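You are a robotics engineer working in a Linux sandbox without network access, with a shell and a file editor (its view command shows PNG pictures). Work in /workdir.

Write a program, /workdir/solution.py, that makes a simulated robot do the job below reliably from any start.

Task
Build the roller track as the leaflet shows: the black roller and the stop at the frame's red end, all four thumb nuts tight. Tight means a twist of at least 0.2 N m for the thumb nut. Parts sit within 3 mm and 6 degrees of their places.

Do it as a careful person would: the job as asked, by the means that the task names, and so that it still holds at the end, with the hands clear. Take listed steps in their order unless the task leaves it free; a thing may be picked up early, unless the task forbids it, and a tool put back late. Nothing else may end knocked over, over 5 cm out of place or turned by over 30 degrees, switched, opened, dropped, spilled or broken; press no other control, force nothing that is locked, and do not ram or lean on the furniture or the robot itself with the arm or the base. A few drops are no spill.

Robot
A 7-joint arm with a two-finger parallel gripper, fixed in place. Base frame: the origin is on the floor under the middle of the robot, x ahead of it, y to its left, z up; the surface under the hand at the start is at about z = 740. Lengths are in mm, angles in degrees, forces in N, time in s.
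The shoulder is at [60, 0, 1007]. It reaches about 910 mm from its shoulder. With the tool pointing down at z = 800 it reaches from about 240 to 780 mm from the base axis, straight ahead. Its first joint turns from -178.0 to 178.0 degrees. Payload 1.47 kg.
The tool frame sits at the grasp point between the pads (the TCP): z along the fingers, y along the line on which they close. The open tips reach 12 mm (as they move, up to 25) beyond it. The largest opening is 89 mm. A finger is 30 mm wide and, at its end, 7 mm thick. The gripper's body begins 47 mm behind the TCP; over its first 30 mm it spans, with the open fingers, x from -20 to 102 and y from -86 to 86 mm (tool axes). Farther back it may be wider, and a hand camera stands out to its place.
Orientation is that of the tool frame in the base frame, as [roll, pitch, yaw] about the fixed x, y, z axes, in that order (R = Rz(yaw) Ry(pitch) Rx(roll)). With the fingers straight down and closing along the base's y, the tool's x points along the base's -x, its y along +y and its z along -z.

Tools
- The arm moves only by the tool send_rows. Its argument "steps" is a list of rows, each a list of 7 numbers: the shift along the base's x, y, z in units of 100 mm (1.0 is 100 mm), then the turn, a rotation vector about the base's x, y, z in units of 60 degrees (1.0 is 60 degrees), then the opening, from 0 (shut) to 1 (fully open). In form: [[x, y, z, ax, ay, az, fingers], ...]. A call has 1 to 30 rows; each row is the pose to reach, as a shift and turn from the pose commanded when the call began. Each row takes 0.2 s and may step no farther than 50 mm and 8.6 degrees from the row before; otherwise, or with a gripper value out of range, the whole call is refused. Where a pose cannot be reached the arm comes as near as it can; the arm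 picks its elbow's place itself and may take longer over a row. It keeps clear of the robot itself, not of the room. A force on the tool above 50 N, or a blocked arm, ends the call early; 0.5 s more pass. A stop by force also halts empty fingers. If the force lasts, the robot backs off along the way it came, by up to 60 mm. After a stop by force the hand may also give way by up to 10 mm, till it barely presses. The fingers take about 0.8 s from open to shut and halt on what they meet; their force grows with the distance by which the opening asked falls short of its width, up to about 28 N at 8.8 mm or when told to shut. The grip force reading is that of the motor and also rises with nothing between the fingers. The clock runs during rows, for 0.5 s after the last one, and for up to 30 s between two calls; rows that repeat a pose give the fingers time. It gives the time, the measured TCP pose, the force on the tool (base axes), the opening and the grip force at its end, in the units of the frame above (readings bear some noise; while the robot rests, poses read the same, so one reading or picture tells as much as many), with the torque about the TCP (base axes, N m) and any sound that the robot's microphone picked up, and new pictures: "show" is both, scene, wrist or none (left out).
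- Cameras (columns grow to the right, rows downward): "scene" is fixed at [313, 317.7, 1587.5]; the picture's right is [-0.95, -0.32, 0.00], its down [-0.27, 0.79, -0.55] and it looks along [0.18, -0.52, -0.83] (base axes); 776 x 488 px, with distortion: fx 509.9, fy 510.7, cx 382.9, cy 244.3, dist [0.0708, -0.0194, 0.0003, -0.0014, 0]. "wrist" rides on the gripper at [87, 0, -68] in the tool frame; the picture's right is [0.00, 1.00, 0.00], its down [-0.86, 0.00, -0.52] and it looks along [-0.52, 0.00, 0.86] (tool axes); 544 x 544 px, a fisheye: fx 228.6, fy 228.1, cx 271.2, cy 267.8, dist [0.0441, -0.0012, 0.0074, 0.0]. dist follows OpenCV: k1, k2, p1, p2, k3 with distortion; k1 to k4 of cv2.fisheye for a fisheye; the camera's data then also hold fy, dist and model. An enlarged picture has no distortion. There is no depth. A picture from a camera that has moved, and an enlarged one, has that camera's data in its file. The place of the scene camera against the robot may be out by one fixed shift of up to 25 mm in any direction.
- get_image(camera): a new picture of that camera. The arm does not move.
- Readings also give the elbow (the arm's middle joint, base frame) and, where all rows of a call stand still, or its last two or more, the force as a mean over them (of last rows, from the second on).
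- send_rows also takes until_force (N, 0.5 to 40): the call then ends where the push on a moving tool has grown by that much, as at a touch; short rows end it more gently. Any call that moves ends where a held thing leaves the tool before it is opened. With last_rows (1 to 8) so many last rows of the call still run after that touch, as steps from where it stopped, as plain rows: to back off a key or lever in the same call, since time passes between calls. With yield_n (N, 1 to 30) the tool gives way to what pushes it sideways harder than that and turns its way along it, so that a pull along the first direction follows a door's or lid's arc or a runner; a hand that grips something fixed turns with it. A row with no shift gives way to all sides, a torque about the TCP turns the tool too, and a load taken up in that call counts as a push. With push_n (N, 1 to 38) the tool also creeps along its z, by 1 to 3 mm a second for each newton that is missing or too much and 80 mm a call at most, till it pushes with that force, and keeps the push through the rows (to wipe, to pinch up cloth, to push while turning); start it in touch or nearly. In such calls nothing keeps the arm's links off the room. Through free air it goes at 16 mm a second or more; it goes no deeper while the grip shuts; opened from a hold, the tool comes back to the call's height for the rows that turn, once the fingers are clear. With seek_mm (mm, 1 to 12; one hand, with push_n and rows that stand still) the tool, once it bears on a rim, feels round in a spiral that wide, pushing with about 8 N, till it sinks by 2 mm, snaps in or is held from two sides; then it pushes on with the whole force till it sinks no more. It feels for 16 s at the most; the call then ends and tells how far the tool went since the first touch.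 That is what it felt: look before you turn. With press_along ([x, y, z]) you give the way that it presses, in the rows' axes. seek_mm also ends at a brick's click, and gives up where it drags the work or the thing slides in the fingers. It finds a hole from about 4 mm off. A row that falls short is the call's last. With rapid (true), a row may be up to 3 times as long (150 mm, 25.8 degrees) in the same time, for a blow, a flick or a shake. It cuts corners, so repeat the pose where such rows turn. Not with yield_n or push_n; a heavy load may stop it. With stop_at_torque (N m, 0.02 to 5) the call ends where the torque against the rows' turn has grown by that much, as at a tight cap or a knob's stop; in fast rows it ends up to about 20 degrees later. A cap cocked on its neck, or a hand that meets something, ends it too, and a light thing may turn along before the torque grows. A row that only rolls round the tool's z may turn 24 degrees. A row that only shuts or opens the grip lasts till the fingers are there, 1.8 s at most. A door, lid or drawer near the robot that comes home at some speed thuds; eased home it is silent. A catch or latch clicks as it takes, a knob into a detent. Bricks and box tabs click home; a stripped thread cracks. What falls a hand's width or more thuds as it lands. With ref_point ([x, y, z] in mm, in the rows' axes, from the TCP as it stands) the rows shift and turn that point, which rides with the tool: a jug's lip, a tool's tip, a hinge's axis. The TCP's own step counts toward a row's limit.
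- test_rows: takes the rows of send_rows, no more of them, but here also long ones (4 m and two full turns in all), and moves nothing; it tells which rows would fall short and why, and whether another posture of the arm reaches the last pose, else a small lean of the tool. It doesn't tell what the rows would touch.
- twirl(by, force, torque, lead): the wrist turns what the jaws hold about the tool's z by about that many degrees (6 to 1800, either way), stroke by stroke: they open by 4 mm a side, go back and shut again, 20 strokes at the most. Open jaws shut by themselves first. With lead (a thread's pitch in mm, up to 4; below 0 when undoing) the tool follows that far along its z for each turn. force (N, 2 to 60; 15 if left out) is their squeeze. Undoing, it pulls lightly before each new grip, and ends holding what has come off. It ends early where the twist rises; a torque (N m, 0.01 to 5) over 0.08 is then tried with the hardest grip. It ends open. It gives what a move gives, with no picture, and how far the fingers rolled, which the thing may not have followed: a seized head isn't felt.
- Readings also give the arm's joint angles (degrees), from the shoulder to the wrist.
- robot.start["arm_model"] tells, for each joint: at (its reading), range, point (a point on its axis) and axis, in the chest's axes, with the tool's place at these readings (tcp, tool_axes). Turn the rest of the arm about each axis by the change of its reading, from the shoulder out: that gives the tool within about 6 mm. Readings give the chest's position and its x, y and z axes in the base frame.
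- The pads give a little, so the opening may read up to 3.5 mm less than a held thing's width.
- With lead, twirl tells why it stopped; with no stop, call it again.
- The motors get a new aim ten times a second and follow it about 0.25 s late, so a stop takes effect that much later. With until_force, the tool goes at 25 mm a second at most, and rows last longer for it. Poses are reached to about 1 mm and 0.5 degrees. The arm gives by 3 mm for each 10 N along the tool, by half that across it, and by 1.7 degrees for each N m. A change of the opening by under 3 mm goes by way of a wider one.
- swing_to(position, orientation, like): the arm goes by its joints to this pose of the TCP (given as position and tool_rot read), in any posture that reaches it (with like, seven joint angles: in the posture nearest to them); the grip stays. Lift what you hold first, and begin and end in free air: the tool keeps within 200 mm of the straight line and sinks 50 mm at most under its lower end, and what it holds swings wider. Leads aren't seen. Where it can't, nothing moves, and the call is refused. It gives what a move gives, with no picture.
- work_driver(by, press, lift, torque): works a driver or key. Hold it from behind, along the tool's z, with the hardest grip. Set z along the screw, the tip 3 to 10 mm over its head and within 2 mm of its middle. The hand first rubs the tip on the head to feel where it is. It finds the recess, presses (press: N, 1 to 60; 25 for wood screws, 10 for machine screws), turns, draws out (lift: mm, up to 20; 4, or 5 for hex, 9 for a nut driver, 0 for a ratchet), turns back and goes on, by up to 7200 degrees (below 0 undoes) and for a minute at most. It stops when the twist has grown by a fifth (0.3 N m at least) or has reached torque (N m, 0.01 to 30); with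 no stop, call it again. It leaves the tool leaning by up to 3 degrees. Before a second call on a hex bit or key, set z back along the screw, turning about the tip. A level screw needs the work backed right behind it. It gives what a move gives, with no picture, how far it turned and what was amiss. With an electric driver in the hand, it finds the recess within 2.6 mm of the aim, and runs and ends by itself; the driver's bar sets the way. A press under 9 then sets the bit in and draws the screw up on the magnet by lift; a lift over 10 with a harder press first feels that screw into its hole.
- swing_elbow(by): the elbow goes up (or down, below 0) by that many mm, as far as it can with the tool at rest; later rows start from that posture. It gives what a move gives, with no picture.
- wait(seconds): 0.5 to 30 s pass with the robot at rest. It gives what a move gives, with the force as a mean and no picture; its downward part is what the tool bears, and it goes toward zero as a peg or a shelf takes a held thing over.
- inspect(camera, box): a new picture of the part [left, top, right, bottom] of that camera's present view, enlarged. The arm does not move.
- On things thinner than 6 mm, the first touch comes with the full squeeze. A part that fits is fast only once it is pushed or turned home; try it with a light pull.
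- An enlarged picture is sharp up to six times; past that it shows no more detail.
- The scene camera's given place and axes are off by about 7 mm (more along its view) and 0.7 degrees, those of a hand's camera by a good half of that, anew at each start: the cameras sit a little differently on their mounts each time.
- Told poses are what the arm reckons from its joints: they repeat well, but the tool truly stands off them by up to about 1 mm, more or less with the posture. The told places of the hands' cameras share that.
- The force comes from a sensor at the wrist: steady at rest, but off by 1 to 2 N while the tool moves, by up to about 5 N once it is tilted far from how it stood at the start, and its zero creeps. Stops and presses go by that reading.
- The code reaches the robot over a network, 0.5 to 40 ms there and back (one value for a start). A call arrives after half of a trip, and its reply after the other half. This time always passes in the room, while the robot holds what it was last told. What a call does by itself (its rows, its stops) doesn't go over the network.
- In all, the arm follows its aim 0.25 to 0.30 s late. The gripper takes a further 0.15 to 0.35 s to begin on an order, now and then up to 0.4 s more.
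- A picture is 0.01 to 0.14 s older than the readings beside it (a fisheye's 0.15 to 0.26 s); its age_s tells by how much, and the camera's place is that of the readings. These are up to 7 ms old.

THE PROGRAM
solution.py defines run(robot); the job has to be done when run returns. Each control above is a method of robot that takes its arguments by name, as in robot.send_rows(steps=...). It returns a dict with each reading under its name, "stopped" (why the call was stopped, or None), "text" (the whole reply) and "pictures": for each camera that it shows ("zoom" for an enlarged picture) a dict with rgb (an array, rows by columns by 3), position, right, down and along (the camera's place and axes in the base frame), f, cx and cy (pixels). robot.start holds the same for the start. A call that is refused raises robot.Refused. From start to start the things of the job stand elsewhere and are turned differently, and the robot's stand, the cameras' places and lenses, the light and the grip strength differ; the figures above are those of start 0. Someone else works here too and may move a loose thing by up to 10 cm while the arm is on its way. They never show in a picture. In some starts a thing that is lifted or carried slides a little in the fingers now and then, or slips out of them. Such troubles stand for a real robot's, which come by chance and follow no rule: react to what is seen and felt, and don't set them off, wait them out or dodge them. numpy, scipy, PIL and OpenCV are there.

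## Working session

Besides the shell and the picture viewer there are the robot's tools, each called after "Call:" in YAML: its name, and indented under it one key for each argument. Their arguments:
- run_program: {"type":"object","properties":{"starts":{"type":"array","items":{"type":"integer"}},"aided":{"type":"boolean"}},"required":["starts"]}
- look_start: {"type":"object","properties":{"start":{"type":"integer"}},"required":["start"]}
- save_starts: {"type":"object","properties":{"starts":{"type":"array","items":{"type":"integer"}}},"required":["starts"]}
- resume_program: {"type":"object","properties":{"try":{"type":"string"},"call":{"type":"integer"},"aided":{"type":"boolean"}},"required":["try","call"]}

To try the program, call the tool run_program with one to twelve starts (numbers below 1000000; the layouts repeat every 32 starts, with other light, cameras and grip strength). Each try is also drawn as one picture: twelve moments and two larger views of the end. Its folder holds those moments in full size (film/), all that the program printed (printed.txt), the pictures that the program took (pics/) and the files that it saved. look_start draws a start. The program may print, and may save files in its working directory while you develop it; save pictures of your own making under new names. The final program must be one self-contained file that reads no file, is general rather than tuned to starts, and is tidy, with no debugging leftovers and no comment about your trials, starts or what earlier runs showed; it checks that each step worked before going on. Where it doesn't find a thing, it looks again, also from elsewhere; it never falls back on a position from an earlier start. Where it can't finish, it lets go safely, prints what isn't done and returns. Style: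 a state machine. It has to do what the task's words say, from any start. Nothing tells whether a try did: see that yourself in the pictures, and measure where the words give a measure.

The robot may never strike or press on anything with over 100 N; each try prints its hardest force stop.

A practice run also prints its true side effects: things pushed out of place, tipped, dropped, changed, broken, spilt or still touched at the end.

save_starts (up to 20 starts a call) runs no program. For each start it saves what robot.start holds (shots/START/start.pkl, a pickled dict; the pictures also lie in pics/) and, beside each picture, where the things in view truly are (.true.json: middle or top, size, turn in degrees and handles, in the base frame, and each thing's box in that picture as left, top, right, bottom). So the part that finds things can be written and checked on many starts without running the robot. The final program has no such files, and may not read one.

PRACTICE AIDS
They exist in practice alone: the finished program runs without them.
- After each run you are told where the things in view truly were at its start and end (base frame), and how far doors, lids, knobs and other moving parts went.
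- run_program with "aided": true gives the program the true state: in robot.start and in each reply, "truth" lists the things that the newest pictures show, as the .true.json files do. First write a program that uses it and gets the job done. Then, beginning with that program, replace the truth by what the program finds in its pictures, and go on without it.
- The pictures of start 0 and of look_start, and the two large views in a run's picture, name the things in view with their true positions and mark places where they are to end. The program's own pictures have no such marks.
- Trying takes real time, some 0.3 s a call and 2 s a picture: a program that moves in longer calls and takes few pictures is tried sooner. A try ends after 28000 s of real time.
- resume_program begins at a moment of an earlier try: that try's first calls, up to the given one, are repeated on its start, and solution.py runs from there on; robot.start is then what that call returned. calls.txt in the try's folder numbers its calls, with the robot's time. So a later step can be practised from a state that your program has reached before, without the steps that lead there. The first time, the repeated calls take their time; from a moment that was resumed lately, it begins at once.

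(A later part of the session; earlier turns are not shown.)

```bash
cd /workdir; cat solution.py; cat dev/lib2.py dev/use.py; cat runs/008_start15/log.txt | cut -c1-420
```

```text
import cv2
import numpy as np
from scipy.spatial.transform import Rotation

# --------------------------------------------------------------------------------------
# Geometry. A pose is a 4 x 4 matrix in the base frame; lengths in mm, angles in degrees.
# --------------------------------------------------------------------------------------
TABLE_Z = 740.0
SHOULDER = np.array([60.0, 0.0, 1007.0])
UP = np.array([0.0, 0.0, 1.0])


def vec(*values):
    return np.array(values, float)


def norm(v):
    return float(np.linalg.norm(v))


def unit(v):
    return v / (np.linalg.norm(v, axis=-1, keepdims=True) + 1e-12)


def wrap(angle):
    return (angle + 180.0) % 360.0 - 180.0


def heading(v):
    return float(np.degrees(np.arctan2(v[1], v[0])))


def toward(angle):
    return vec(np.cos(np.radians(angle)), np.sin(np.radians(angle)), 0)


def azimuth(point):
    return heading(point - SHOULDER)


def radius(point):
    return norm((point - SHOULDER)[:2])


def turn(rotvec):
    return cv2.Rodrigues(np.radians(np.asarray(rotvec, float)))[0]


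def rotvec_of(rot):
    return np.degrees(Rotation.from_matrix(rot).as_rotvec())


def pose(position=(0, 0, 0), rot=None):
    out = np.eye(4)
    out[:3, 3] = position
    if rot is not None:
        out[:3, :3] = rot
    return out


def flat_pose(x, y, z, yaw):
    return pose((x, y, z), turn((0, 0, yaw)))


def screw(six):
    return pose(six[:3], turn(six[3:]))


def inverse(p):
    return pose(-p[:3, :3].T @ p[:3, 3], p[:3, :3].T)


def apply(p, points):
    return np.asarray(points, float) @ p[:3, :3].T + p[:3, 3]


def shifted(p, shift):
    return pose(p[:3, 3] + shift, p[:3, :3])


def place_of(p):
    return p[:3, 3].copy()


def yaw_of(p):
    return heading(p[:3, 0])


def gap(a, b):
    """Distance and angle between two poses."""
    return norm(a[:3, 3] - b[:3, 3]), norm(rotvec_of(a[:3, :3] @ b[:3, :3].T))


def tool_pose(position, yaw, pitch=0.0, roll=0.0):
    """Fingers down, the tool's x along yaw; pitch leans the fingertips toward that x."""
    return pose(position, turn((0, 0, yaw)) @ turn((roll, -pitch, 0)) @ np.diag([1.0, -1.0, -1.0]))


def tool_angles(tool):
    """The inverse of tool_pose: yaw, pitch and roll."""
    axis = np.cross(-UP, tool[:3, 2])
    lean = unit(axis) * np.degrees(np.arctan2(norm(axis), -tool[2, 2]))
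    yaw = heading(turn(-lean) @ tool[:3, 0])
    lean = turn((0, 0, -yaw)) @ lean
    return yaw, -lean[1], lean[0]


# --------------------------------------------------------------------------------------
# Shapes of the parts, as boxes and cylinders with a colour each.
# --------------------------------------------------------------------------------------
NOTHING, HAND, BLUE, RED, YELLOW, WOOD, STEEL, BLACK, BRASS = range(9)


class Shape:
    """Casts rays at a part and lists points on the edges that a camera may see."""

    def __init__(self):
        self.boxes, self.cylinders = [], []
        self.lines = []

    def box(self, low, high, colour, step=None, fillet=0.0):
        low, high = np.minimum(low, high).astype(float), np.maximum(low, high).astype(float)
        self.boxes.append((low, high, colour))
        for along in range(3 if step else 0):
            first, second = (along + 1) % 3, (along + 2) % 3
            margin = min(1.0 + fillet, (high - low)[along] / 2)
            count = max(1, int(((high - low)[along] - 2 * margin) / step) + 1)
            for a, b in ((1, 1), (1, -1), (-1, 1), (-1, -1)):
                points = np.zeros((count, 3))
                points[:, along] = np.linspace(low[along] + margin, high[along] - margin, count + 2)[1:-1]
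                points[:, first] = high[first] if a > 0 else low[first]
                points[:, second] = high[second] if b > 0 else low[second]
                corner = a * np.eye(3)[first] + b * np.eye(3)[second]
                self.lines.append((points, np.eye(3)[along], corner, fillet, colour))

    def cylinder(self, centre, along, size, ends, colour, step=None, rims=(True, True)):
        self.cylinders.append((vec(*centre), along, size / 2, sorted(ends), colour, step, rims))

    def cast(self, eye, rays):
        """Depth and colour of the first surface along each unit ray."""
        depth, colour = np.full(len(rays), np.inf), np.full(len(rays), NOTHING)
        rays = np.where(np.abs(rays) < 1e-9, 1e-9, rays)

        def enter(near, far, own):
            hit = (near < far) & (near > 0) & (near < depth)
            depth[hit], colour[hit] = near[hit], own

        for low, high, own in self.boxes:
            a, b = (low - eye) / rays, (high - eye) / rays
            enter(np.minimum(a, b).max(1), np.maximum(a, b).min(1), own)
        for centre, along, size, ends, own, _, _ in self.cylinders:
            across = [i for i in range(3) if i != along]
            start, flat = (eye - centre)[across], rays[:, across]
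            a, b = (flat ** 2).sum(1), flat @ start
            root = np.sqrt(np.maximum(b * b - a * (start @ start - size ** 2), 0))
            caps = np.subtract(ends, (eye - centre)[along]) / rays[:, [along]]
            enter(np.maximum((-b - root) / a, caps.min(1)), np.minimum((-b + root) / a, caps.max(1)), own)
        return depth, colour

    def edges(self, eye):
        """Rows of point, tangent, direction of the rounded corner, fillet and colour."""
        rows = list(self.lines)
        for centre, along, size, ends, colour, step, rims in self.cylinders:
            if not step:
                continue
            axis, first, second = np.eye(3)[[along, (along + 1) % 3, (along + 2) % 3]]
            angles = np.linspace(0, 2 * np.pi, max(12, int(2 * np.pi * size / step)), endpoint=False)[:, None]
            spokes = np.cos(angles) * first + np.sin(angles) * second
            for end, wanted in zip(ends, rims):
                if wanted:
                    rows.append((centre + end * axis + size * spokes, np.cross(axis, spokes), 0, 0, colour))
            offset = (eye - centre) * (1 - axis)
            if norm(offset) > size + 1:
                share = size / norm(offset)
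                steps = np.linspace(*ends, max(1, int((ends[1] - ends[0]) / step)) + 2)[1:-1, None]
                for side in (1, -1):
                    spoke = share * unit(offset) + side * np.sqrt(1 - share ** 2) * np.cross(axis, unit(offset))
                    rows.append((centre + steps * axis + size * spoke, axis, 0, 0, colour))
        return [np.concatenate([np.broadcast_to(row[k], row[0].shape if k < 3 else len(row[0])) for row in rows])
                for k in range(5)]


# The frame: origin on the table under its middle, x toward the red end.
FRAME_TOP = 50.0
SLOT_X = 44.0 * (np.arange(8) - 3.5)
STUDS = [vec(x, y, FRAME_TOP) for y in (-96, 96) for x in (-110, 110)]


def frame_shape():
    shape = Shape()
    for side in (1, -1):
        shape.box((-172, 81 * side, 10), (172, 111 * side, FRAME_TOP), BLUE, 4, 0.8)
        shape.box((172, 71 * side, 10), (178, 111 * side, FRAME_TOP), RED, 3, 1.5)
        shape.box((-172, 71 * side, 10), (172, 81 * side, FRAME_TOP), STEEL)
        shape.box((119 * side, -71, 0), (143 * side, 71, 18), BLUE, 6, 0.8)
    for stud in STUDS:
        shape.cylinder(stud, 2, 6, (0, 15), STEEL, 2, (False, False))
    return shape


def hand_shape(width):
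    """A generous outline of the fingers and the gripper's body, in the tool frame."""
    shape = Shape()
    tip = finger_reach(width)
    for side in (1, -1):
        inner = side * (width / 2 - 0.5)
        shape.box((-16.5, inner, tip - 48), (16.5, inner + side * 9, tip + 1.5), HAND)
        shape.box((-12, inner, tip - 60), (12, inner + side * 17, tip - 8), HAND)
        shape.box((-16, inner - side * 2, -70), (16, inner + side * 24, tip - 38), HAND)
        shape.box((-16, side * 10, -70), (16, inner + side * 45, tip - 48), HAND)
    shape.box((-20, -80, -120), (24, 80, -45), HAND)
    return shape


def finger_reach(width):
    """How far the fingertips stand beyond the TCP at an opening."""
    return float(np.interp(width, (0, 18, 31, 45, 60, 75, 89), (24.6, 25.1, 24.8, 23.5, 21.2, 17.5, 12.2)))


FRAME = frame_shape()


# --------------------------------------------------------------------------------------
# Pictures: colours, and fitting a shape's edges to what a camera saw.
# --------------------------------------------------------------------------------------
TABLE_COLOUR = vec(0.40, 0.55, 0.45)


def ramp(values, low, high):
    return np.clip((values - low) / (high - low), 0, 1).astype(np.float32)


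def table_colour(rgb):
    """The colour of the green table top in a picture, or None where little of it shows."""
    pixels = rgb[::3, ::3].reshape(-1, 3).astype(float) + 1
    pixels = pixels[(pixels.min(1) > 25) & (pixels.max(1) < 245)]
    tint = np.log(pixels[:, [0, 2]] / pixels[:, [1]])
    green = (tint.sum(1) < -0.25) & (tint[:, 0] < 0.0) & (tint[:, 1] < 0.12) & (tint[:, 1] > -0.65)
    if green.sum() < 600:
        return None
    centre = np.median(tint[green], 0)
    for _ in range(3):
        green = np.linalg.norm(tint - centre, axis=1) < 0.1
        if green.sum() < 300:
            return None
        centre = np.median(tint[green], 0)
    return np.exp(vec(centre[0], 0, centre[1])) * np.percentile(pixels[green, 1], 70)


class View:
    """A picture with its camera. Colours are scaled so that the table has its usual colour."""

    def __init__(self, picture, table, mount=None, tool=None, width=0.0):
        self.picture, self.tool, self.width = picture, tool, width
        axes = np.column_stack([picture["right"], picture["down"], picture["along"]])
        self.told = pose(picture["position"], Rotation.from_matrix(axes).as_matrix())
        self.set_mount(np.zeros(6) if mount is None else mount)
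        self.rgb = (picture["rgb"] * (TABLE_COLOUR / table)).astype(np.float32)
        self.scores = {}

    def set_mount(self, mount):
        self.camera = self.told @ screw(mount)

    def project(self, points, camera=None):
        pic = self.picture
        x, y, z = np.moveaxis(apply(inverse(self.camera if camera is None else camera), points), -1, 0)
        k = pic.get("dist")
        if pic.get("model") == "fisheye":
            off = np.hypot(x, y) + 1e-9
            angle = np.minimum(np.arctan2(off, z), 1.6)
            scale = angle * np.polyval([k[3], k[2], k[1], k[0], 1], angle ** 2) / off
            u, v = x * scale, y * scale
        else:
            u, v = x / np.maximum(z, 1), y / np.maximum(z, 1)
            if k is not None:
                square = np.minimum(u * u + v * v, 1.5)
                scale = np.polyval([k[4], k[1], k[0], 1], square)
                u, v = (u * scale + 2 * k[2] * u * v + k[3] * (square + 2 * u * u),
                        v * scale + 2 * k[3] * u * v + k[2] * (square + 2 * v * v))
        return np.stack([pic["f"] * u + pic["cx"], pic.get("fy", pic["f"]) * v + pic["cy"]], -1)

    def inside(self, pixels, margin=4):
        rows, columns = self.rgb.shape[:2]
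        u, v = np.moveaxis(pixels, -1, 0)
        fine = (u > margin) & (u < columns - 1 - margin) & (v > margin) & (v < rows - 1 - margin)
        if self.picture.get("model") == "fisheye":
            fine &= np.hypot(u - self.picture["cx"], v - self.picture["cy"]) < columns / 2 - 3 - margin
        return fine

    def hand(self):
        return [] if self.tool is None else [(hand_shape(self.width), self.tool)]

    def score(self, colour):
        """How much each pixel looks like a colour, from 0 to 1."""
        if colour not in self.scores:
            smooth = cv2.GaussianBlur(self.rgb, (0, 0), 0.6)
            r, g, b = np.moveaxis(np.log(smooth + 0.03), -1, 0)
            light = smooth.mean(-1)
            green = ramp(g - r, 0.08, 0.2) * ramp(g - b, 0.0, 0.1)
            self.scores[colour] = {
                NOTHING: lambda: green,
                BLUE: lambda: ramp(b - np.maximum(r, g), 0.0, 0.2) * ramp(b - r, 0.1, 0.35),
                RED: lambda: ramp(r - g, 0.35, 0.8),
                YELLOW: lambda: ramp(g - b, 0.45, 0.95) * ramp(r - g, 0.7, 0.45) * ramp(r - g, -0.1, 0.05),
                BRASS: lambda: ramp(g - b, 0.3, 0.6) * ramp(r - g, -0.2, -0.05),
                WOOD: lambda: ramp(r - g, 0.03, 0.18) * ramp(g - b, 0.08, 0.25) * ramp(g - b, 1.0, 0.7),
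                STEEL: lambda: ramp(np.abs(r - b), 0.45, 0.1) * ramp(light, 0.15, 0.35) * (1 - green),
                BLACK: lambda: ramp(light, 0.42, 0.24) * ramp(np.hypot(r - g, g - b), 0.33, 0.15),
            }[colour]()
        return self.scores[colour]

    def sample(self, image, pixels):
        grid = pixels.astype(np.float32)
        return cv2.remap(image, grid[..., 0], grid[..., 1], cv2.INTER_LINEAR, borderMode=cv2.BORDER_REPLICATE)


def cast(things, eye, targets):
    """Depth and colour of what is seen first from the eye toward each target."""
    rays = unit(targets - eye)
    depth, colour = np.full(len(rays), np.inf), np.full(len(rays), NOTHING)
    for shape, where in things:
        near, own = shape.cast(apply(inverse(where), eye), rays @ where[:3, :3])
        colour = np.where(near < depth, own, colour)
        depth = np.minimum(near, depth)
    return depth, colour


def visible_edges(view, shape, where, others=()):
    """Edge points of a shape (in its own frame) at which its colour ends, their normals in the picture, colours."""
    eye = place_of(view.camera)
    points, tangents, corners, fillets, colours = shape.edges(apply(inverse(where), eye))
    keep = view.inside(view.project(apply(where, points)), 6)
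    points, tangents, corners, fillets, colours = (a[keep] for a in (points, tangents, corners, fillets, colours))
    world, along = apply(where, points), tangents @ where[:3, :3].T
    distance = np.linalg.norm(world - eye, axis=1)
    across = np.cross(along, unit(world - eye))
    steep = np.linalg.norm(across, axis=1) > 0.25
    across = unit(across)
    pixel = (distance / 230)[:, None]
    things = [(shape, where), *others, *view.hand()]
    probes = np.concatenate([world + across * pixel * k for k in (-2.5, -0.3, 0.3, 2.5)])
    depth, seen = (a.reshape(4, -1) for a in cast(things, eye, probes))
    own = seen == colours
    outward = (own[0] & own[1] & ~own[2] & ~own[3]).astype(int) - (own[3] & own[2] & ~own[1] & ~own[0])
    keep = steep & (outward != 0) & (depth[1:3].min(0) > distance - 5) & (seen != HAND).all(0)
    across = across * outward[:, None]
    local = across @ where[:3, :3]
    rounded = (local * corners).sum(1) > 0.9
    points = points + (fillets * rounded)[:, None] * (local - corners)
    world = apply(where, points)
    here = view.project(world)
    normals = unit(view.project(world + along * 0.1) - here)[:, ::-1] * (1, -1)
    normals *= np.sign((normals * (view.project(world + across * 0.1) - here)).sum(1))[:, None]
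    return points[keep], normals[keep], colours[keep]


def find_edges(view, pixels, normals, colours, reach):
    """Searches along each normal for where its colour ends; gives the offsets, NaN where none is seen."""
< truncated lines 359-681 >
...)
import glob,pickle,sys,time,os
from PIL import Image
for _f in sorted(glob.glob('/workdir/src/*.py')): exec(compile(open(_f).read(),_f,'exec'))
np.set_printoptions(precision=2,suppress=True,linewidth=200)
def load(d):
    L=pickle.load(open(f'/workdir/runs/{d}/log.pkl','rb'))
    T=None
    if isinstance(L,tuple): L,T=L
    V=[]; tc=None
    for l in L:
        c=table_colour(l[1]['rgb']); tc=c if c is not None else tc
        v=View(l[1],tc,None,pose(l[2],l[3]),l[5] if len(l)>5 else 89); v.tag=l[0]; v.truth=l[4]; V.append(v)
    return V,T
def draw(view,things,others=(),scale=2,im=None,crop=None):
    if im is None: im=cv2.resize(view.picture['rgb'],None,fx=scale,fy=scale,interpolation=cv2.INTER_CUBIC)
    for shape,where in things:
        P,N,C=visible_edges(view,shape,where,others)
        if not len(P): continue
        px=view.project(apply(where,P)); o=find_edges(view,px,N,C,3)
        for p,x in zip(px,o):
            c=(0,255,0) if abs(x)<0.6 else (255,255,0) if abs(x)<1.2 else (255,0,0) if np.isfinite(x) else (255,0,255)
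            cv2.circle(im,tuple(np.round(((p+.5)*scale-.5)*16).astype(int).tolist()),16,c,-1,cv2.LINE_AA,4)
    return im
def tile(ims,cols,out='/workdir/v/a.png'):
    h=max(i.shape[0] for i in ims);w=max(i.shape[1] for i in ims)
    M=np.zeros((-(-len(ims)//cols)*h,cols*w,3),np.uint8)
    for k,i in enumerate(ims):
        if i.dtype!=np.uint8: i=np.clip(i*255,0,255).astype(np.uint8)
        if i.ndim==2: i=np.dstack([i]*3)
        M[k//cols*h:k//cols*h+i.shape[0],k%cols*w:k%cols*w+i.shape[1]]=i
    Image.fromarray(M).save(out)
def rect(view,W,xr,yr,res=0.25,grid=10):
    xs=np.arange(xr[0],xr[1],res); ys=np.arange(yr[1],yr[0],-res)
    X,Y=np.meshgrid(xs,ys)
    uv=view.project(apply(W,np.dstack([X,Y,0*X]))).astype(np.float32)
    im=cv2.remap(view.picture['rgb'],uv[...,0],uv[...,1],cv2.INTER_CUBIC).copy()
    if grid:
        for x in np.arange(np.ceil(xr[0]/grid)*grid,xr[1],grid):
            u=int(round((x-xr[0])/res)); im[::4,min(u,im.shape[1]-1)]=(255,0,255); cv2.putText(im,'%g'%x,(u+1,10),0,.35,(255,255,0))
        for y in np.arange(np.ceil(yr[0]/grid)*grid,yr[1],grid):
            v=int(round((yr[1]-y)/res)); im[min(v,im.shape[0]-1),::4]=(255,0,255); cv2.putText(im,'%g'%y,(1,v-1),0,.35,(255,255,0))
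    return im
def tpose(t,z=740,dyaw=0): return flat_pose(*t['centre'][:2],z,t['yaw']+dyaw)
start t 0.0 rt 0 [403.2, 168.4, 1041.0] [180.0, 0.0, -180.0] e [0. 0. 0.] [0. 0. 0.] F [0.0, 0.0, 0.0] T [0.0, 0.0, 0.0] w 88.8 0.0 q [  72  -25  -38  123  -16   77 -140] 
pic survey t 5.1 rt 4 [491.5, 214.6, 1129.9] [-180.0, -24.9, 26.6] e [ 0.1 -0.3 -0.1] [-0.   0.1  0.1] F [0.1, 0.0, 0.0] T [0.0, 0.01, 0.0] w 88.8 0.0 q [-15 -23  34 117  18  58 -14] 
pic cal t 7.0 rt 7 [579.0, 261.8, 919.8] [-179.9, 0.1, 46.8] e [ 0.2 -0.5 -0.2] [-0.   0.1 -0.2] F [0.0, -0.3, -0.1] T [0.04, 0.01, 0.0] w 88.8 0.0 q [ -4  29  39  93 -19  65  -8] 
pic cal t 10.2 rt 10 [515.3, 280.9, 899.5] [180.0, 0.1, 127.1] e [-0.1 -0.1 -0.5] [-0.1 -0.1  0.1] F [0.0, -0.2, 0.0] T [0.03, 0.0, 0.0] w 88.8 0.1 q [-18  27  57 107 -26  60 -78] 
pic cal t 15.6 rt 16 [601.7, 200.3, 900.1] [-179.9, 0.3, -33.0] e [-0.2 -0.1  0.1] [ 0.2  0.2 -0. ] F [-0.1, -0.2, 0.0] T [0.03, -0.01, 0.0] w 88.8 0.2 q [  0  26  24  96 -11  61  61] 
pic cal t 19.0 rt 19 [585.7, 269.6, 900.5] [-180.0, -29.9, 47.0] e [ 0.1 -0.   0.5] [-0.1  0.1  0. ] F [0.3, -0.1, 0.1] T [0.01, 0.05, 0.02] w 88.8 0.0 q [-25  21  51 124 -12  16 -16] 
cal [-2.70783154  2.16893312  0.40621442 -0.08394421  0.09457615 -0.24989062] [569.54489842 257.91919179 740.        ] -42.94999082935222 0.8214858364510956
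pic frame t 21.5 rt 24 [670.8, 176.1, 859.8] [-180.0, -0.1, 47.0] e [-0.7 -0.6 -0.2] [ 0.1 -0.1 -0.1] F [-0.1, 0.1, 0.0] T [-0.02, 0.0, 0.0] w 88.8 0.0 q [ -7  43  33  80 -24  64 -18] 
pic frame t 23.7 rt 28 [481.1, 353.5, 859.6] [-180.0, -0.1, 47.1] e [-0.1 -0.3 -0.4] [ 0.1 -0.1  0. ] F [0.1, -0.1, 0.0] T [0.01, 0.01, 0.0] w 88.8 0.0 q [  4  28  41 106 -22  54   8] 
touch frame t 28.4 rt 34 [504.4, 187.6, 814.5] [179.9, 0.0, 47.3] e [0. 0. 0.] [0. 0. 0.] F [0.0, -0.3, 0.2] T [0.03, 0.02, 0.0] w 0.0 19.7 q [-14  19  38 124 -18  41 -12] stopped in row 7: the force on the tool changed by as much as was asked; the commanded pose now lies on the row's line, as far along as the tool got
touch table t 33.2 rt 39 [569.3, 258.4, 764.6] [179.9, 0.0, 47.2] e [0. 0. 0.] [0. 0. 0.] F [-0.2, -0.4, 0.4] T [0.04, -0.01, 0.0] w 0.0 20.0 q [  0  40  30 103 -27  45  -3] stopped in row 7: the force on the tool changed by as much as was asked; the commanded pose now lies on the row's line, as far along as the tool got
pic rack t 37.6 rt 44 [301.7, 421.7, 899.7] [-180.0, 0.2, 132.1] e [-0.3 -0.3 -0.3] [-0.1 -0.1  0.1] F [0.0, -0.2, 0.1] T [0.02, 0.0, 0.0] w 40.0 0.1 q [ -1  17  65 119 -18  55 -58] 
pic rack t 39.0 rt 47 [301.3, 421.6, 819.8] [-180.0, 0.2, 132.0] e [-0.7 -0.4 -0.2] [-0.1 -0.1  0. ] F [0.1, -0.3, 0.2] T [0.05, 0.01, 0.0] w 40.0 0.0 q [  8  26  55 122 -30  46 -50] 
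grip t 41.3 rt 51 [301.3, 421.0, 777.5] [-179.9, 0.2, 132.0] e [-0.7 -1.  -0.5] [-0.2 -0.1 -0. ] F [0.4, -0.2, 0.5] T [0.11, 0.09, 0.0] w 27.5 24.1 q [ 12  31  49 123 -36  42 -46] 
pic held t 42.6 rt 53 [301.7, 421.9, 859.7] [-179.9, 0.2, 132.0] e [-0.3 -0.1 -0.3] [-0.2 -0.1 -0. ] F [-0.2, -0.1, -1.1] T [0.02, -0.02, 0.0] w 27.5 24.5 q [  3  22  61 121 -25  51 -54] 
pic hover t 48.3 rt 62 [457.3, 362.9, 825.7] [-179.8, -0.1, 47.1] e [ 0.5  0.1 -0.3] [0.2 0.1 0.1] F [-0.2, -0.3, -1.0] T [0.06, -0.04, 0.0] w 27.5 23.9 q [ 10  28  35 111 -21  48   9] 
inserted t 52.5 rt 67 [457.5, 362.2, 795.1] [-179.8, 0.0, 47.1] e [0. 0. 0.] [0. 0. 0.] F [-0.5, -0.8, 2.3] T [-0.11, 0.19, -0.02] w 27.5 23.5 q [ 12  31  33 111 -23  44  11] stopped in row 18: the force on the tool changed by as much as was asked; the commanded pose now lies on the row's line, as far along as the tool got
open t 54.2 rt 69 [457.5, 362.2, 795.1] [-179.8, 0.0, 47.1] e [0. 0. 0.] [0. 0. 0.] F [-0.1, -0.4, 0.2] T [0.06, -0.01, 0.0] w 33.5 0.1 q [ 12  31  33 111 -23  44  11] 
pic placed t 55.5 rt 71 [456.1, 362.9, 860.0] [-179.8, 0.0, 47.1] e [-0.7  0.1  0. ] [0. 0. 0.] F [-0.2, -0.4, 0.2] T [0.05, -0.03, 0.0] w 33.5 0.0 q [ 10  24  36 110 -17  52   7] 
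[('steel roller', [457.0, 362.0, 781.0], -43.0, 15)]
pic rack t 58.9 rt 77 [263.1, 386.0, 900.3] [180.0, -0.1, 131.8] e [0.1 0.  0.3] [ 0.1  0.1 -0.2] F [-0.1, -0.4, 0.1] T [0.06, -0.02, -0.01] w 39.5 0.0 q [  3  -3  59 130   3  51 -72] 
pic rack t 60.3 rt 80 [262.3, 386.4, 820.0] [180.0, -0.1, 131.8] e [-0.7  0.4  0. ] [ 0.1  0.1 -0.2] F [-0.2, -0.4, 0.4] T [0.06, -0.03, -0.01] w 39.5 0.1 q [  7  13  55 134 -17  39 -57] 
grip t 62.8 rt 83 [262.6, 386.0, 778.3] [180.0, -0.1, 131.8] e [-0.4  0.   0.3] [ 0.1  0.1 -0.2] F [-0.1, -0.3, 0.3] T [0.05, -0.02, -0.01] w 27.5 24.1 q [ 13  20  48 135 -27  34 -50] 
pic held t 64.1 rt 86 [262.1, 386.2, 860.4] [-179.9, -0.1, 131.8] e [-0.9  0.2  0.4] [ 0.   0.1 -0.2] F [-0.2, -0.2, -0.9] T [0.03, -0.03, -0.01] w 27.5 24.2 q [  2   5  61 133  -6  45 -65] 
pic hover t 68.2 rt 93 [649.4, 183.5, 826.0] [179.9, 0.1, 46.9] e [-0.7  0.5  0. ] [-0.1 -0.  -0.1] F [0.0, -0.2, -0.9] T [0.03, -0.01, -0.01] w 27.5 24.1 q [ -2  40  24  88 -19  56 -19] 
inserted t 72.2 rt 97 [650.1, 182.7, 796.2] [179.9, -0.1, 46.8] e [0. 0. 0.] [0. 0. 0.] F [0.2, -1.5, 0.2] T [0.1, -0.04, -0.07] w 27.5 24.5 q [ -1  42  23  89 -20  53 -18] stopped in row 17: the force on the tool changed by as much as was asked; the commanded pose now lies on the row's line, as far along as the tool got
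open t 74.0 rt 100 [650.0, 183.5, 796.2] [179.9, 0.0, 46.8] e [-0.1  0.8  0. ] [-0.1  0.1 -0. ] F [-0.2, -0.4, 0.4] T [0.06, -0.03, -0.01] w 33.5 0.1 q [ -1  42  23  89 -20  53 -18] 
pic placed t 75.3 rt 102 [649.2, 183.6, 860.2] [179.8, -0.1, 46.8] e [-0.9  0.6  0.2] [-0.1 -0.1 -0. ] F [-0.1, -0.2, 0.4] T [0.04, -0.03, -0.01] w 33.5 0.0 q [ -2  37  25  87 -17  60 -20] 
[('track frame', [572.0, 255.0, 773.0], -43.0, 0), ('brake roller', [650.0, 183.0, 781.0], -43.0, 15)]
pic stop t 79.3 rt 107 [683.1, -115.0, 879.7] [180.0, -19.8, -10.3] e [-1.1  0.3 -0.3] [0.  0.2 0.2] F [0.1, -0.4, 0.3] T [0.06, 0.01, 0.01] w 33.5 0.1 q [-18  25   8 106  -6  29   4] 
pic stop t 81.7 rt 111 [752.4, -127.6, 860.3] [180.0, -14.8, 36.0] e [-0.6  0.4  0.3] [-0.1  0.2  0. ] F [-0.1, -0.3, 0.4] T [0.04, 0.0, 0.0] w 33.5 0.1 q [-29  48  23  71  -7  54 -46] 
grip t 84.2 rt 114 [752.5, -126.9, 803.1] [180.0, -14.8, 36.0] e [-0.5  1.1  0.1] [-0.1  0.2  0. ] F [0.0, -0.3, 0.5] T [0.03, 0.01, -0.01] w 12.0 23.8 q [-28  52  22  73  -8  47 -46] 
pic held t 85.8 rt 117 [752.3, -126.8, 900.6] [180.0, -14.8, 36.0] e [-0.7  1.2  0.6] [-0.1  0.2  0. ] F [0.0, -0.3, -0.4] T [0.05, 0.0, 0.01] w 12.0 24.0 q [-28  46  23  68  -6  59 -46] 
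pic hover t 89.0 rt 123 [681.6, 153.8, 856.1] [-179.9, -15.0, 47.0] e [-0.7  0.8  0.1] [ 0.1  0.1 -0. ] F [0.0, -0.2, -0.3] T [0.03, 0.01, 0.0] w 12.0 23.7 q [-12  35  29  97 -11  40 -29] 
inserted t 92.2 rt 127 [682.4, 153.7, 836.8] [-179.8, -15.5, 47.1] e [0. 0. 0.] [0. 0. 0.] F [-0.2, -0.2, 1.3] T [0.14, -0.01, 0.05] w 12.0 24.2 q [-12  36  28  98 -11  37 -30] stopped in row 13: the force on the tool changed by as much as was asked; the commanded pose now lies on the row's line, as far along as the tool got
pic placed t 95.2 rt 131 [681.4, 152.6, 899.9] [-180.0, -14.9, 47.1] e [-0.9 -0.4 -0.1] [-0.6  0.3 -0.1] F [0.0, -0.1, 0.4] T [0.0, 0.01, 0.0] w 22.0 0.1 q [-13  31  30  95  -9  46 -30] 
[('brake roller', [650.0, 183.0, 781.0], -43.0, 15), ('end stop', [682.0, 153.0, 803.0], -43.0, 4), ('guide rail', [741.0, 71.0, 750.0], 45.0, 0)]
pic rail t 97.0 rt 134 [735.2, -22.1, 899.7] [179.8, 0.6, 44.8] e [-0.8 -0.1 -0.3] [-0.6  0.3 -0.2] F [-0.2, -0.1, 0.3] T [0.02, -0.03, 0.0] w 22.0 0.0 q [-12  49  20  59 -16  75 -40] 
pic rail t 99.5 rt 139 [775.4, 76.4, 849.5] [179.7, 0.7, 95.0] e [-3.  -0.6 -0.5] [-0.7 -0.4  0. ] F [0.0, -0.3, 0.3] T [0.05, 0.0, -0.01] w 22.0 0.2 q [  2  72  22  25 -22  85 -84] 
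pic rail t 100.5 rt 142 [775.3, 76.5, 849.2] [179.7, 0.7, 95.0] e [-66.8  -7.6  29.2] [-0.8 -0.  50. ] F [-0.1, -0.4, 0.3] T [0.06, -0.01, -0.01] w 22.0 0.0 q [  2  72  22  25 -22  85 -84] 
pic rail t 102.4 rt 145 [680.9, -41.0, 849.9] [179.6, 0.7, 95.0] e [-67.1  -7.   29.9] [-0.8 -0.1 50. ] F [0.1, -0.2, 0.5] T [0.03, 0.02, 0.0] w 22.0 0.1 q [-28  40  33  86 -25  60 -84] 
grip t 104.9 rt 147 [681.0, -41.1, 799.8] [179.7, 0.7, 95.1] e [-67.   -7.1  28.8] [-0.8 -0.  50.1] F [-0.1, -0.3, 0.4] T [0.06, -0.01, 0.0] w 0.0 19.0 q [-27  44  31  88 -27  55 -83] 
pic held t 106.4 rt 149 [681.2, -40.8, 920.2] [179.7, 0.7, 95.1] e [-66.8  -6.8  29.2] [-0.8 -0.  50.1] F [0.0, -0.4, 0.2] T [0.06, 0.0, 0.01] w 0.0 19.1 q [-28  36  34  80 -21  69 -87] 
[0.08, -0.4, 0.36] [0.06, 0.01, 0.01]
pic hover t 112.5 rt 155 [451.9, 196.1, 877.1] [179.6, 0.6, -173.0] e [-66.5  -6.9  29.1] [ 0.2 -0.7 50. ] F [0.1, -0.3, 0.5] T [0.04, 0.01, 0.0] w 0.0 19.1 q [ -41    2   67  132   -2   46 -159] 
inserted t 116.5 rt 158 [451.5, 195.5, 843.9] [179.7, 0.6, -173.0] e [-66.9  -7.5  28.9] [ 0.1 -0.7 50. ] F [0.1, -0.1, 0.5] T [0.02, 0.03, 0.0] w 0.0 19.1 q [ -40   11   66  134  -14   42 -150] 
pic placed t 119.5 rt 161 [451.4, 195.8, 929.0] [179.7, 0.6, -173.0] e [-67.   -7.2  29. ] [ 0.1 -0.7 50. ] F [0.2, -0.2, 0.3] T [0.04, 0.03, -0.01] w 14.0 0.1 q [ -44  -11   68  128   13   56 -170] 
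[('track frame', [572.0, 255.0, 773.0], -43.0, 0)]
pic nut t 125.0 rt 167 [279.6, 125.5, 859.9] [179.9, 0.7, 96.9] e [-67.4  -7.5  29.9] [-0.7  0.1 49.8] F [0.1, -0.1, 0.3] T [0.02, 0.01, 0.0] w 44.8 0.0 q [  3 -41  30 167  24  52 -85] 
pic nut t 126.3 rt 169 [232.5, 74.4, 829.0] [179.8, 0.7, 96.9] e [-66.8  -7.4  29. ] [-0.8  0.  49.9] F [0.2, -0.1, 0.4] T [0.02, 0.03, 0.0] w 44.8 0.1 q [  8 -57  25 181  24  56 -89] 
pic nut t 128.4 rt 172 [279.6, 125.8, 806.8] [179.9, 0.7, 96.9] e [-67.4  -7.2  29.8] [-0.7  0.1 49.8] F [0.2, -0.2, 0.3] T [0.03, 0.04, 0.0] w 44.8 0.2 q [  4 -28  33 170  24  37 -84] 
grip t 130.2 rt 174 [279.5, 125.8, 806.8] [179.9, 0.7, 96.9] e [-67.5  -7.2  29.8] [-0.7  0.1 49.8] F [0.3, -0.3, 0.3] T [0.05, 0.05, 0.0] w 0.0 17.0 q [  4 -28  33 170  24  37 -84] 
pic held t 131.7 rt 176 [280.6, 125.5, 926.3] [179.8, 0.7, 96.9] e [-66.4  -7.5  29.3] [-0.8  0.  49.9] F [0.0, -0.2, 0.2] T [0.04, 0.01, 0.0] w 0.0 17.1 q [  3 -47  25 159  19  67 -84] 
[]
pic hover t 134.4 rt 180 [356.2, 255.7, 880.1] [179.9, 0.7, 96.9] e [-67.4  -6.9  29.1] [-0.7  0.1 49.8] F [0.1, -0.4, 0.4] T [0.05, 0.01, 0.0] w 0.0 16.7 q [ -3 -11  44 140   9  48 -63] 
on stud t 140.2 rt 184 [357.3, 255.4, 854.7] [179.9, 0.7, 96.9] e [-66.3  -7.2  29.7] [-0.7  0.1 49.8] F [0.1, -0.1, 0.5] T [0.03, 0.02, 0.0] w 0.0 16.7 q [ -4  -6  45 142   6  43 -60] 
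[]
time: 142.2
position: [357.3, 255.5, 854.8]
tool_rot: [179.9, 0.6, 96.9]
contact_force: [0.1, -0.1, 0.6]
mean force: [0.11, -0.15, 0.46]
torque: [0.02, 0.02, 0.0]
width: 0.0
grip_force: 17.2
joint angles: [-4.1, -6.4, 45.1, 142.2, 5.8, 42.7, -60.4]
elbow: [67.0, 37.0, 1302.1]
chest position: [-0.1, -0.1, 1006.9]
chest axes: [[1.0, 0.0, 0.0], [0.0, 1.0, 0.0], [0.0, 0.0, 1.0]]
fingers rolled: 0.0
strokes: 0
stopped: the jaws are shut, and hold nothing
dict_keys(['stopped', 'text', 'time', 'position', 'tool_rot', 'contact_force', 'mean force', 'torque', 'width', 'grip_force', 'joint angles', 'elbow', 'chest position', 'chest axes', 'fingers rolled', 'strokes', 'truth', 'pictures'])
[]
time: 144.3
position: [357.3, 255.5, 854.8]
tool_rot: [179.9, 0.6, 96.9]
contact_force: [0.1, -0.2, 0.5]
mean force: [0.11, -0.19, 0.47]
torque: [0.04, 0.01, 0.0]
width: 0.0
grip_force: 17.0
joint angles: [-4.1, -6.4, 45.1, 142.2, 5.8, 42.7, -60.4]
elbow: [67.0, 37.0, 1302.1]
chest position: [-0.1, -0.1, 1006.9]
chest axes: [[1.0, 0.0, 0.0], [0.0, 1.0, 0.0], [0.0, 0.0, 1.0]]
fingers rolled: 0.0
strokes: 0
stopped: the jaws are shut, and hold nothing
dict_keys(['stopped', 'text', 'time', 'position', 'tool_rot', 'contact_force', 'mean force', 'torque', 'width', 'grip_force', 'joint angles', 'elbow', 'chest position', 'chest axes', 'fingers rolled', 'strokes', 'truth', 'pictures'])
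[]
time: 146.3
position: [357.3, 255.5, 854.8]
tool_rot: [179.9, 0.6, 96.9]
contact_force: [0.2, -0.2, 0.5]
mean force: [0.17, -0.21, 0.45]
torque: [0.04, 0.04, 0.0]
width: 0.0
grip_force: 16.9
joint angles: [-4.1, -6.4, 45.1, 142.2, 5.8, 42.7, -60.4]
elbow: [67.0, 37.0, 1302.1]
chest position: [-0.1, -0.1, 1006.9]
chest axes: [[1.0, 0.0, 0.0], [0.0, 1.0, 0.0], [0.0, 0.0, 1.0]]
fingers rolled: 0.0
strokes: 0
stopped: the jaws are shut, and hold nothing
dict_keys(['stopped', 'text', 'time', 'position', 'tool_rot', 'contact_force', 'mean force', 'torque', 'width', 'grip_force', 'joint angles', 'elbow', 'chest position', 'chest axes', 'fingers rolled', 'strokes', 'truth', 'pictures'])
[]
pic done t 147.7 rt 194 [357.1, 255.7, 914.5] [179.9, 0.7, 96.9] e [-0.2  0.2 -0.3] [-0.1 -0.   0. ] F [0.1, -0.4, 0.2] T [0.05, 0.02, 0.0] w 0.0 16.9 q [ -2 -15  42 138  11  54 -65] 
```

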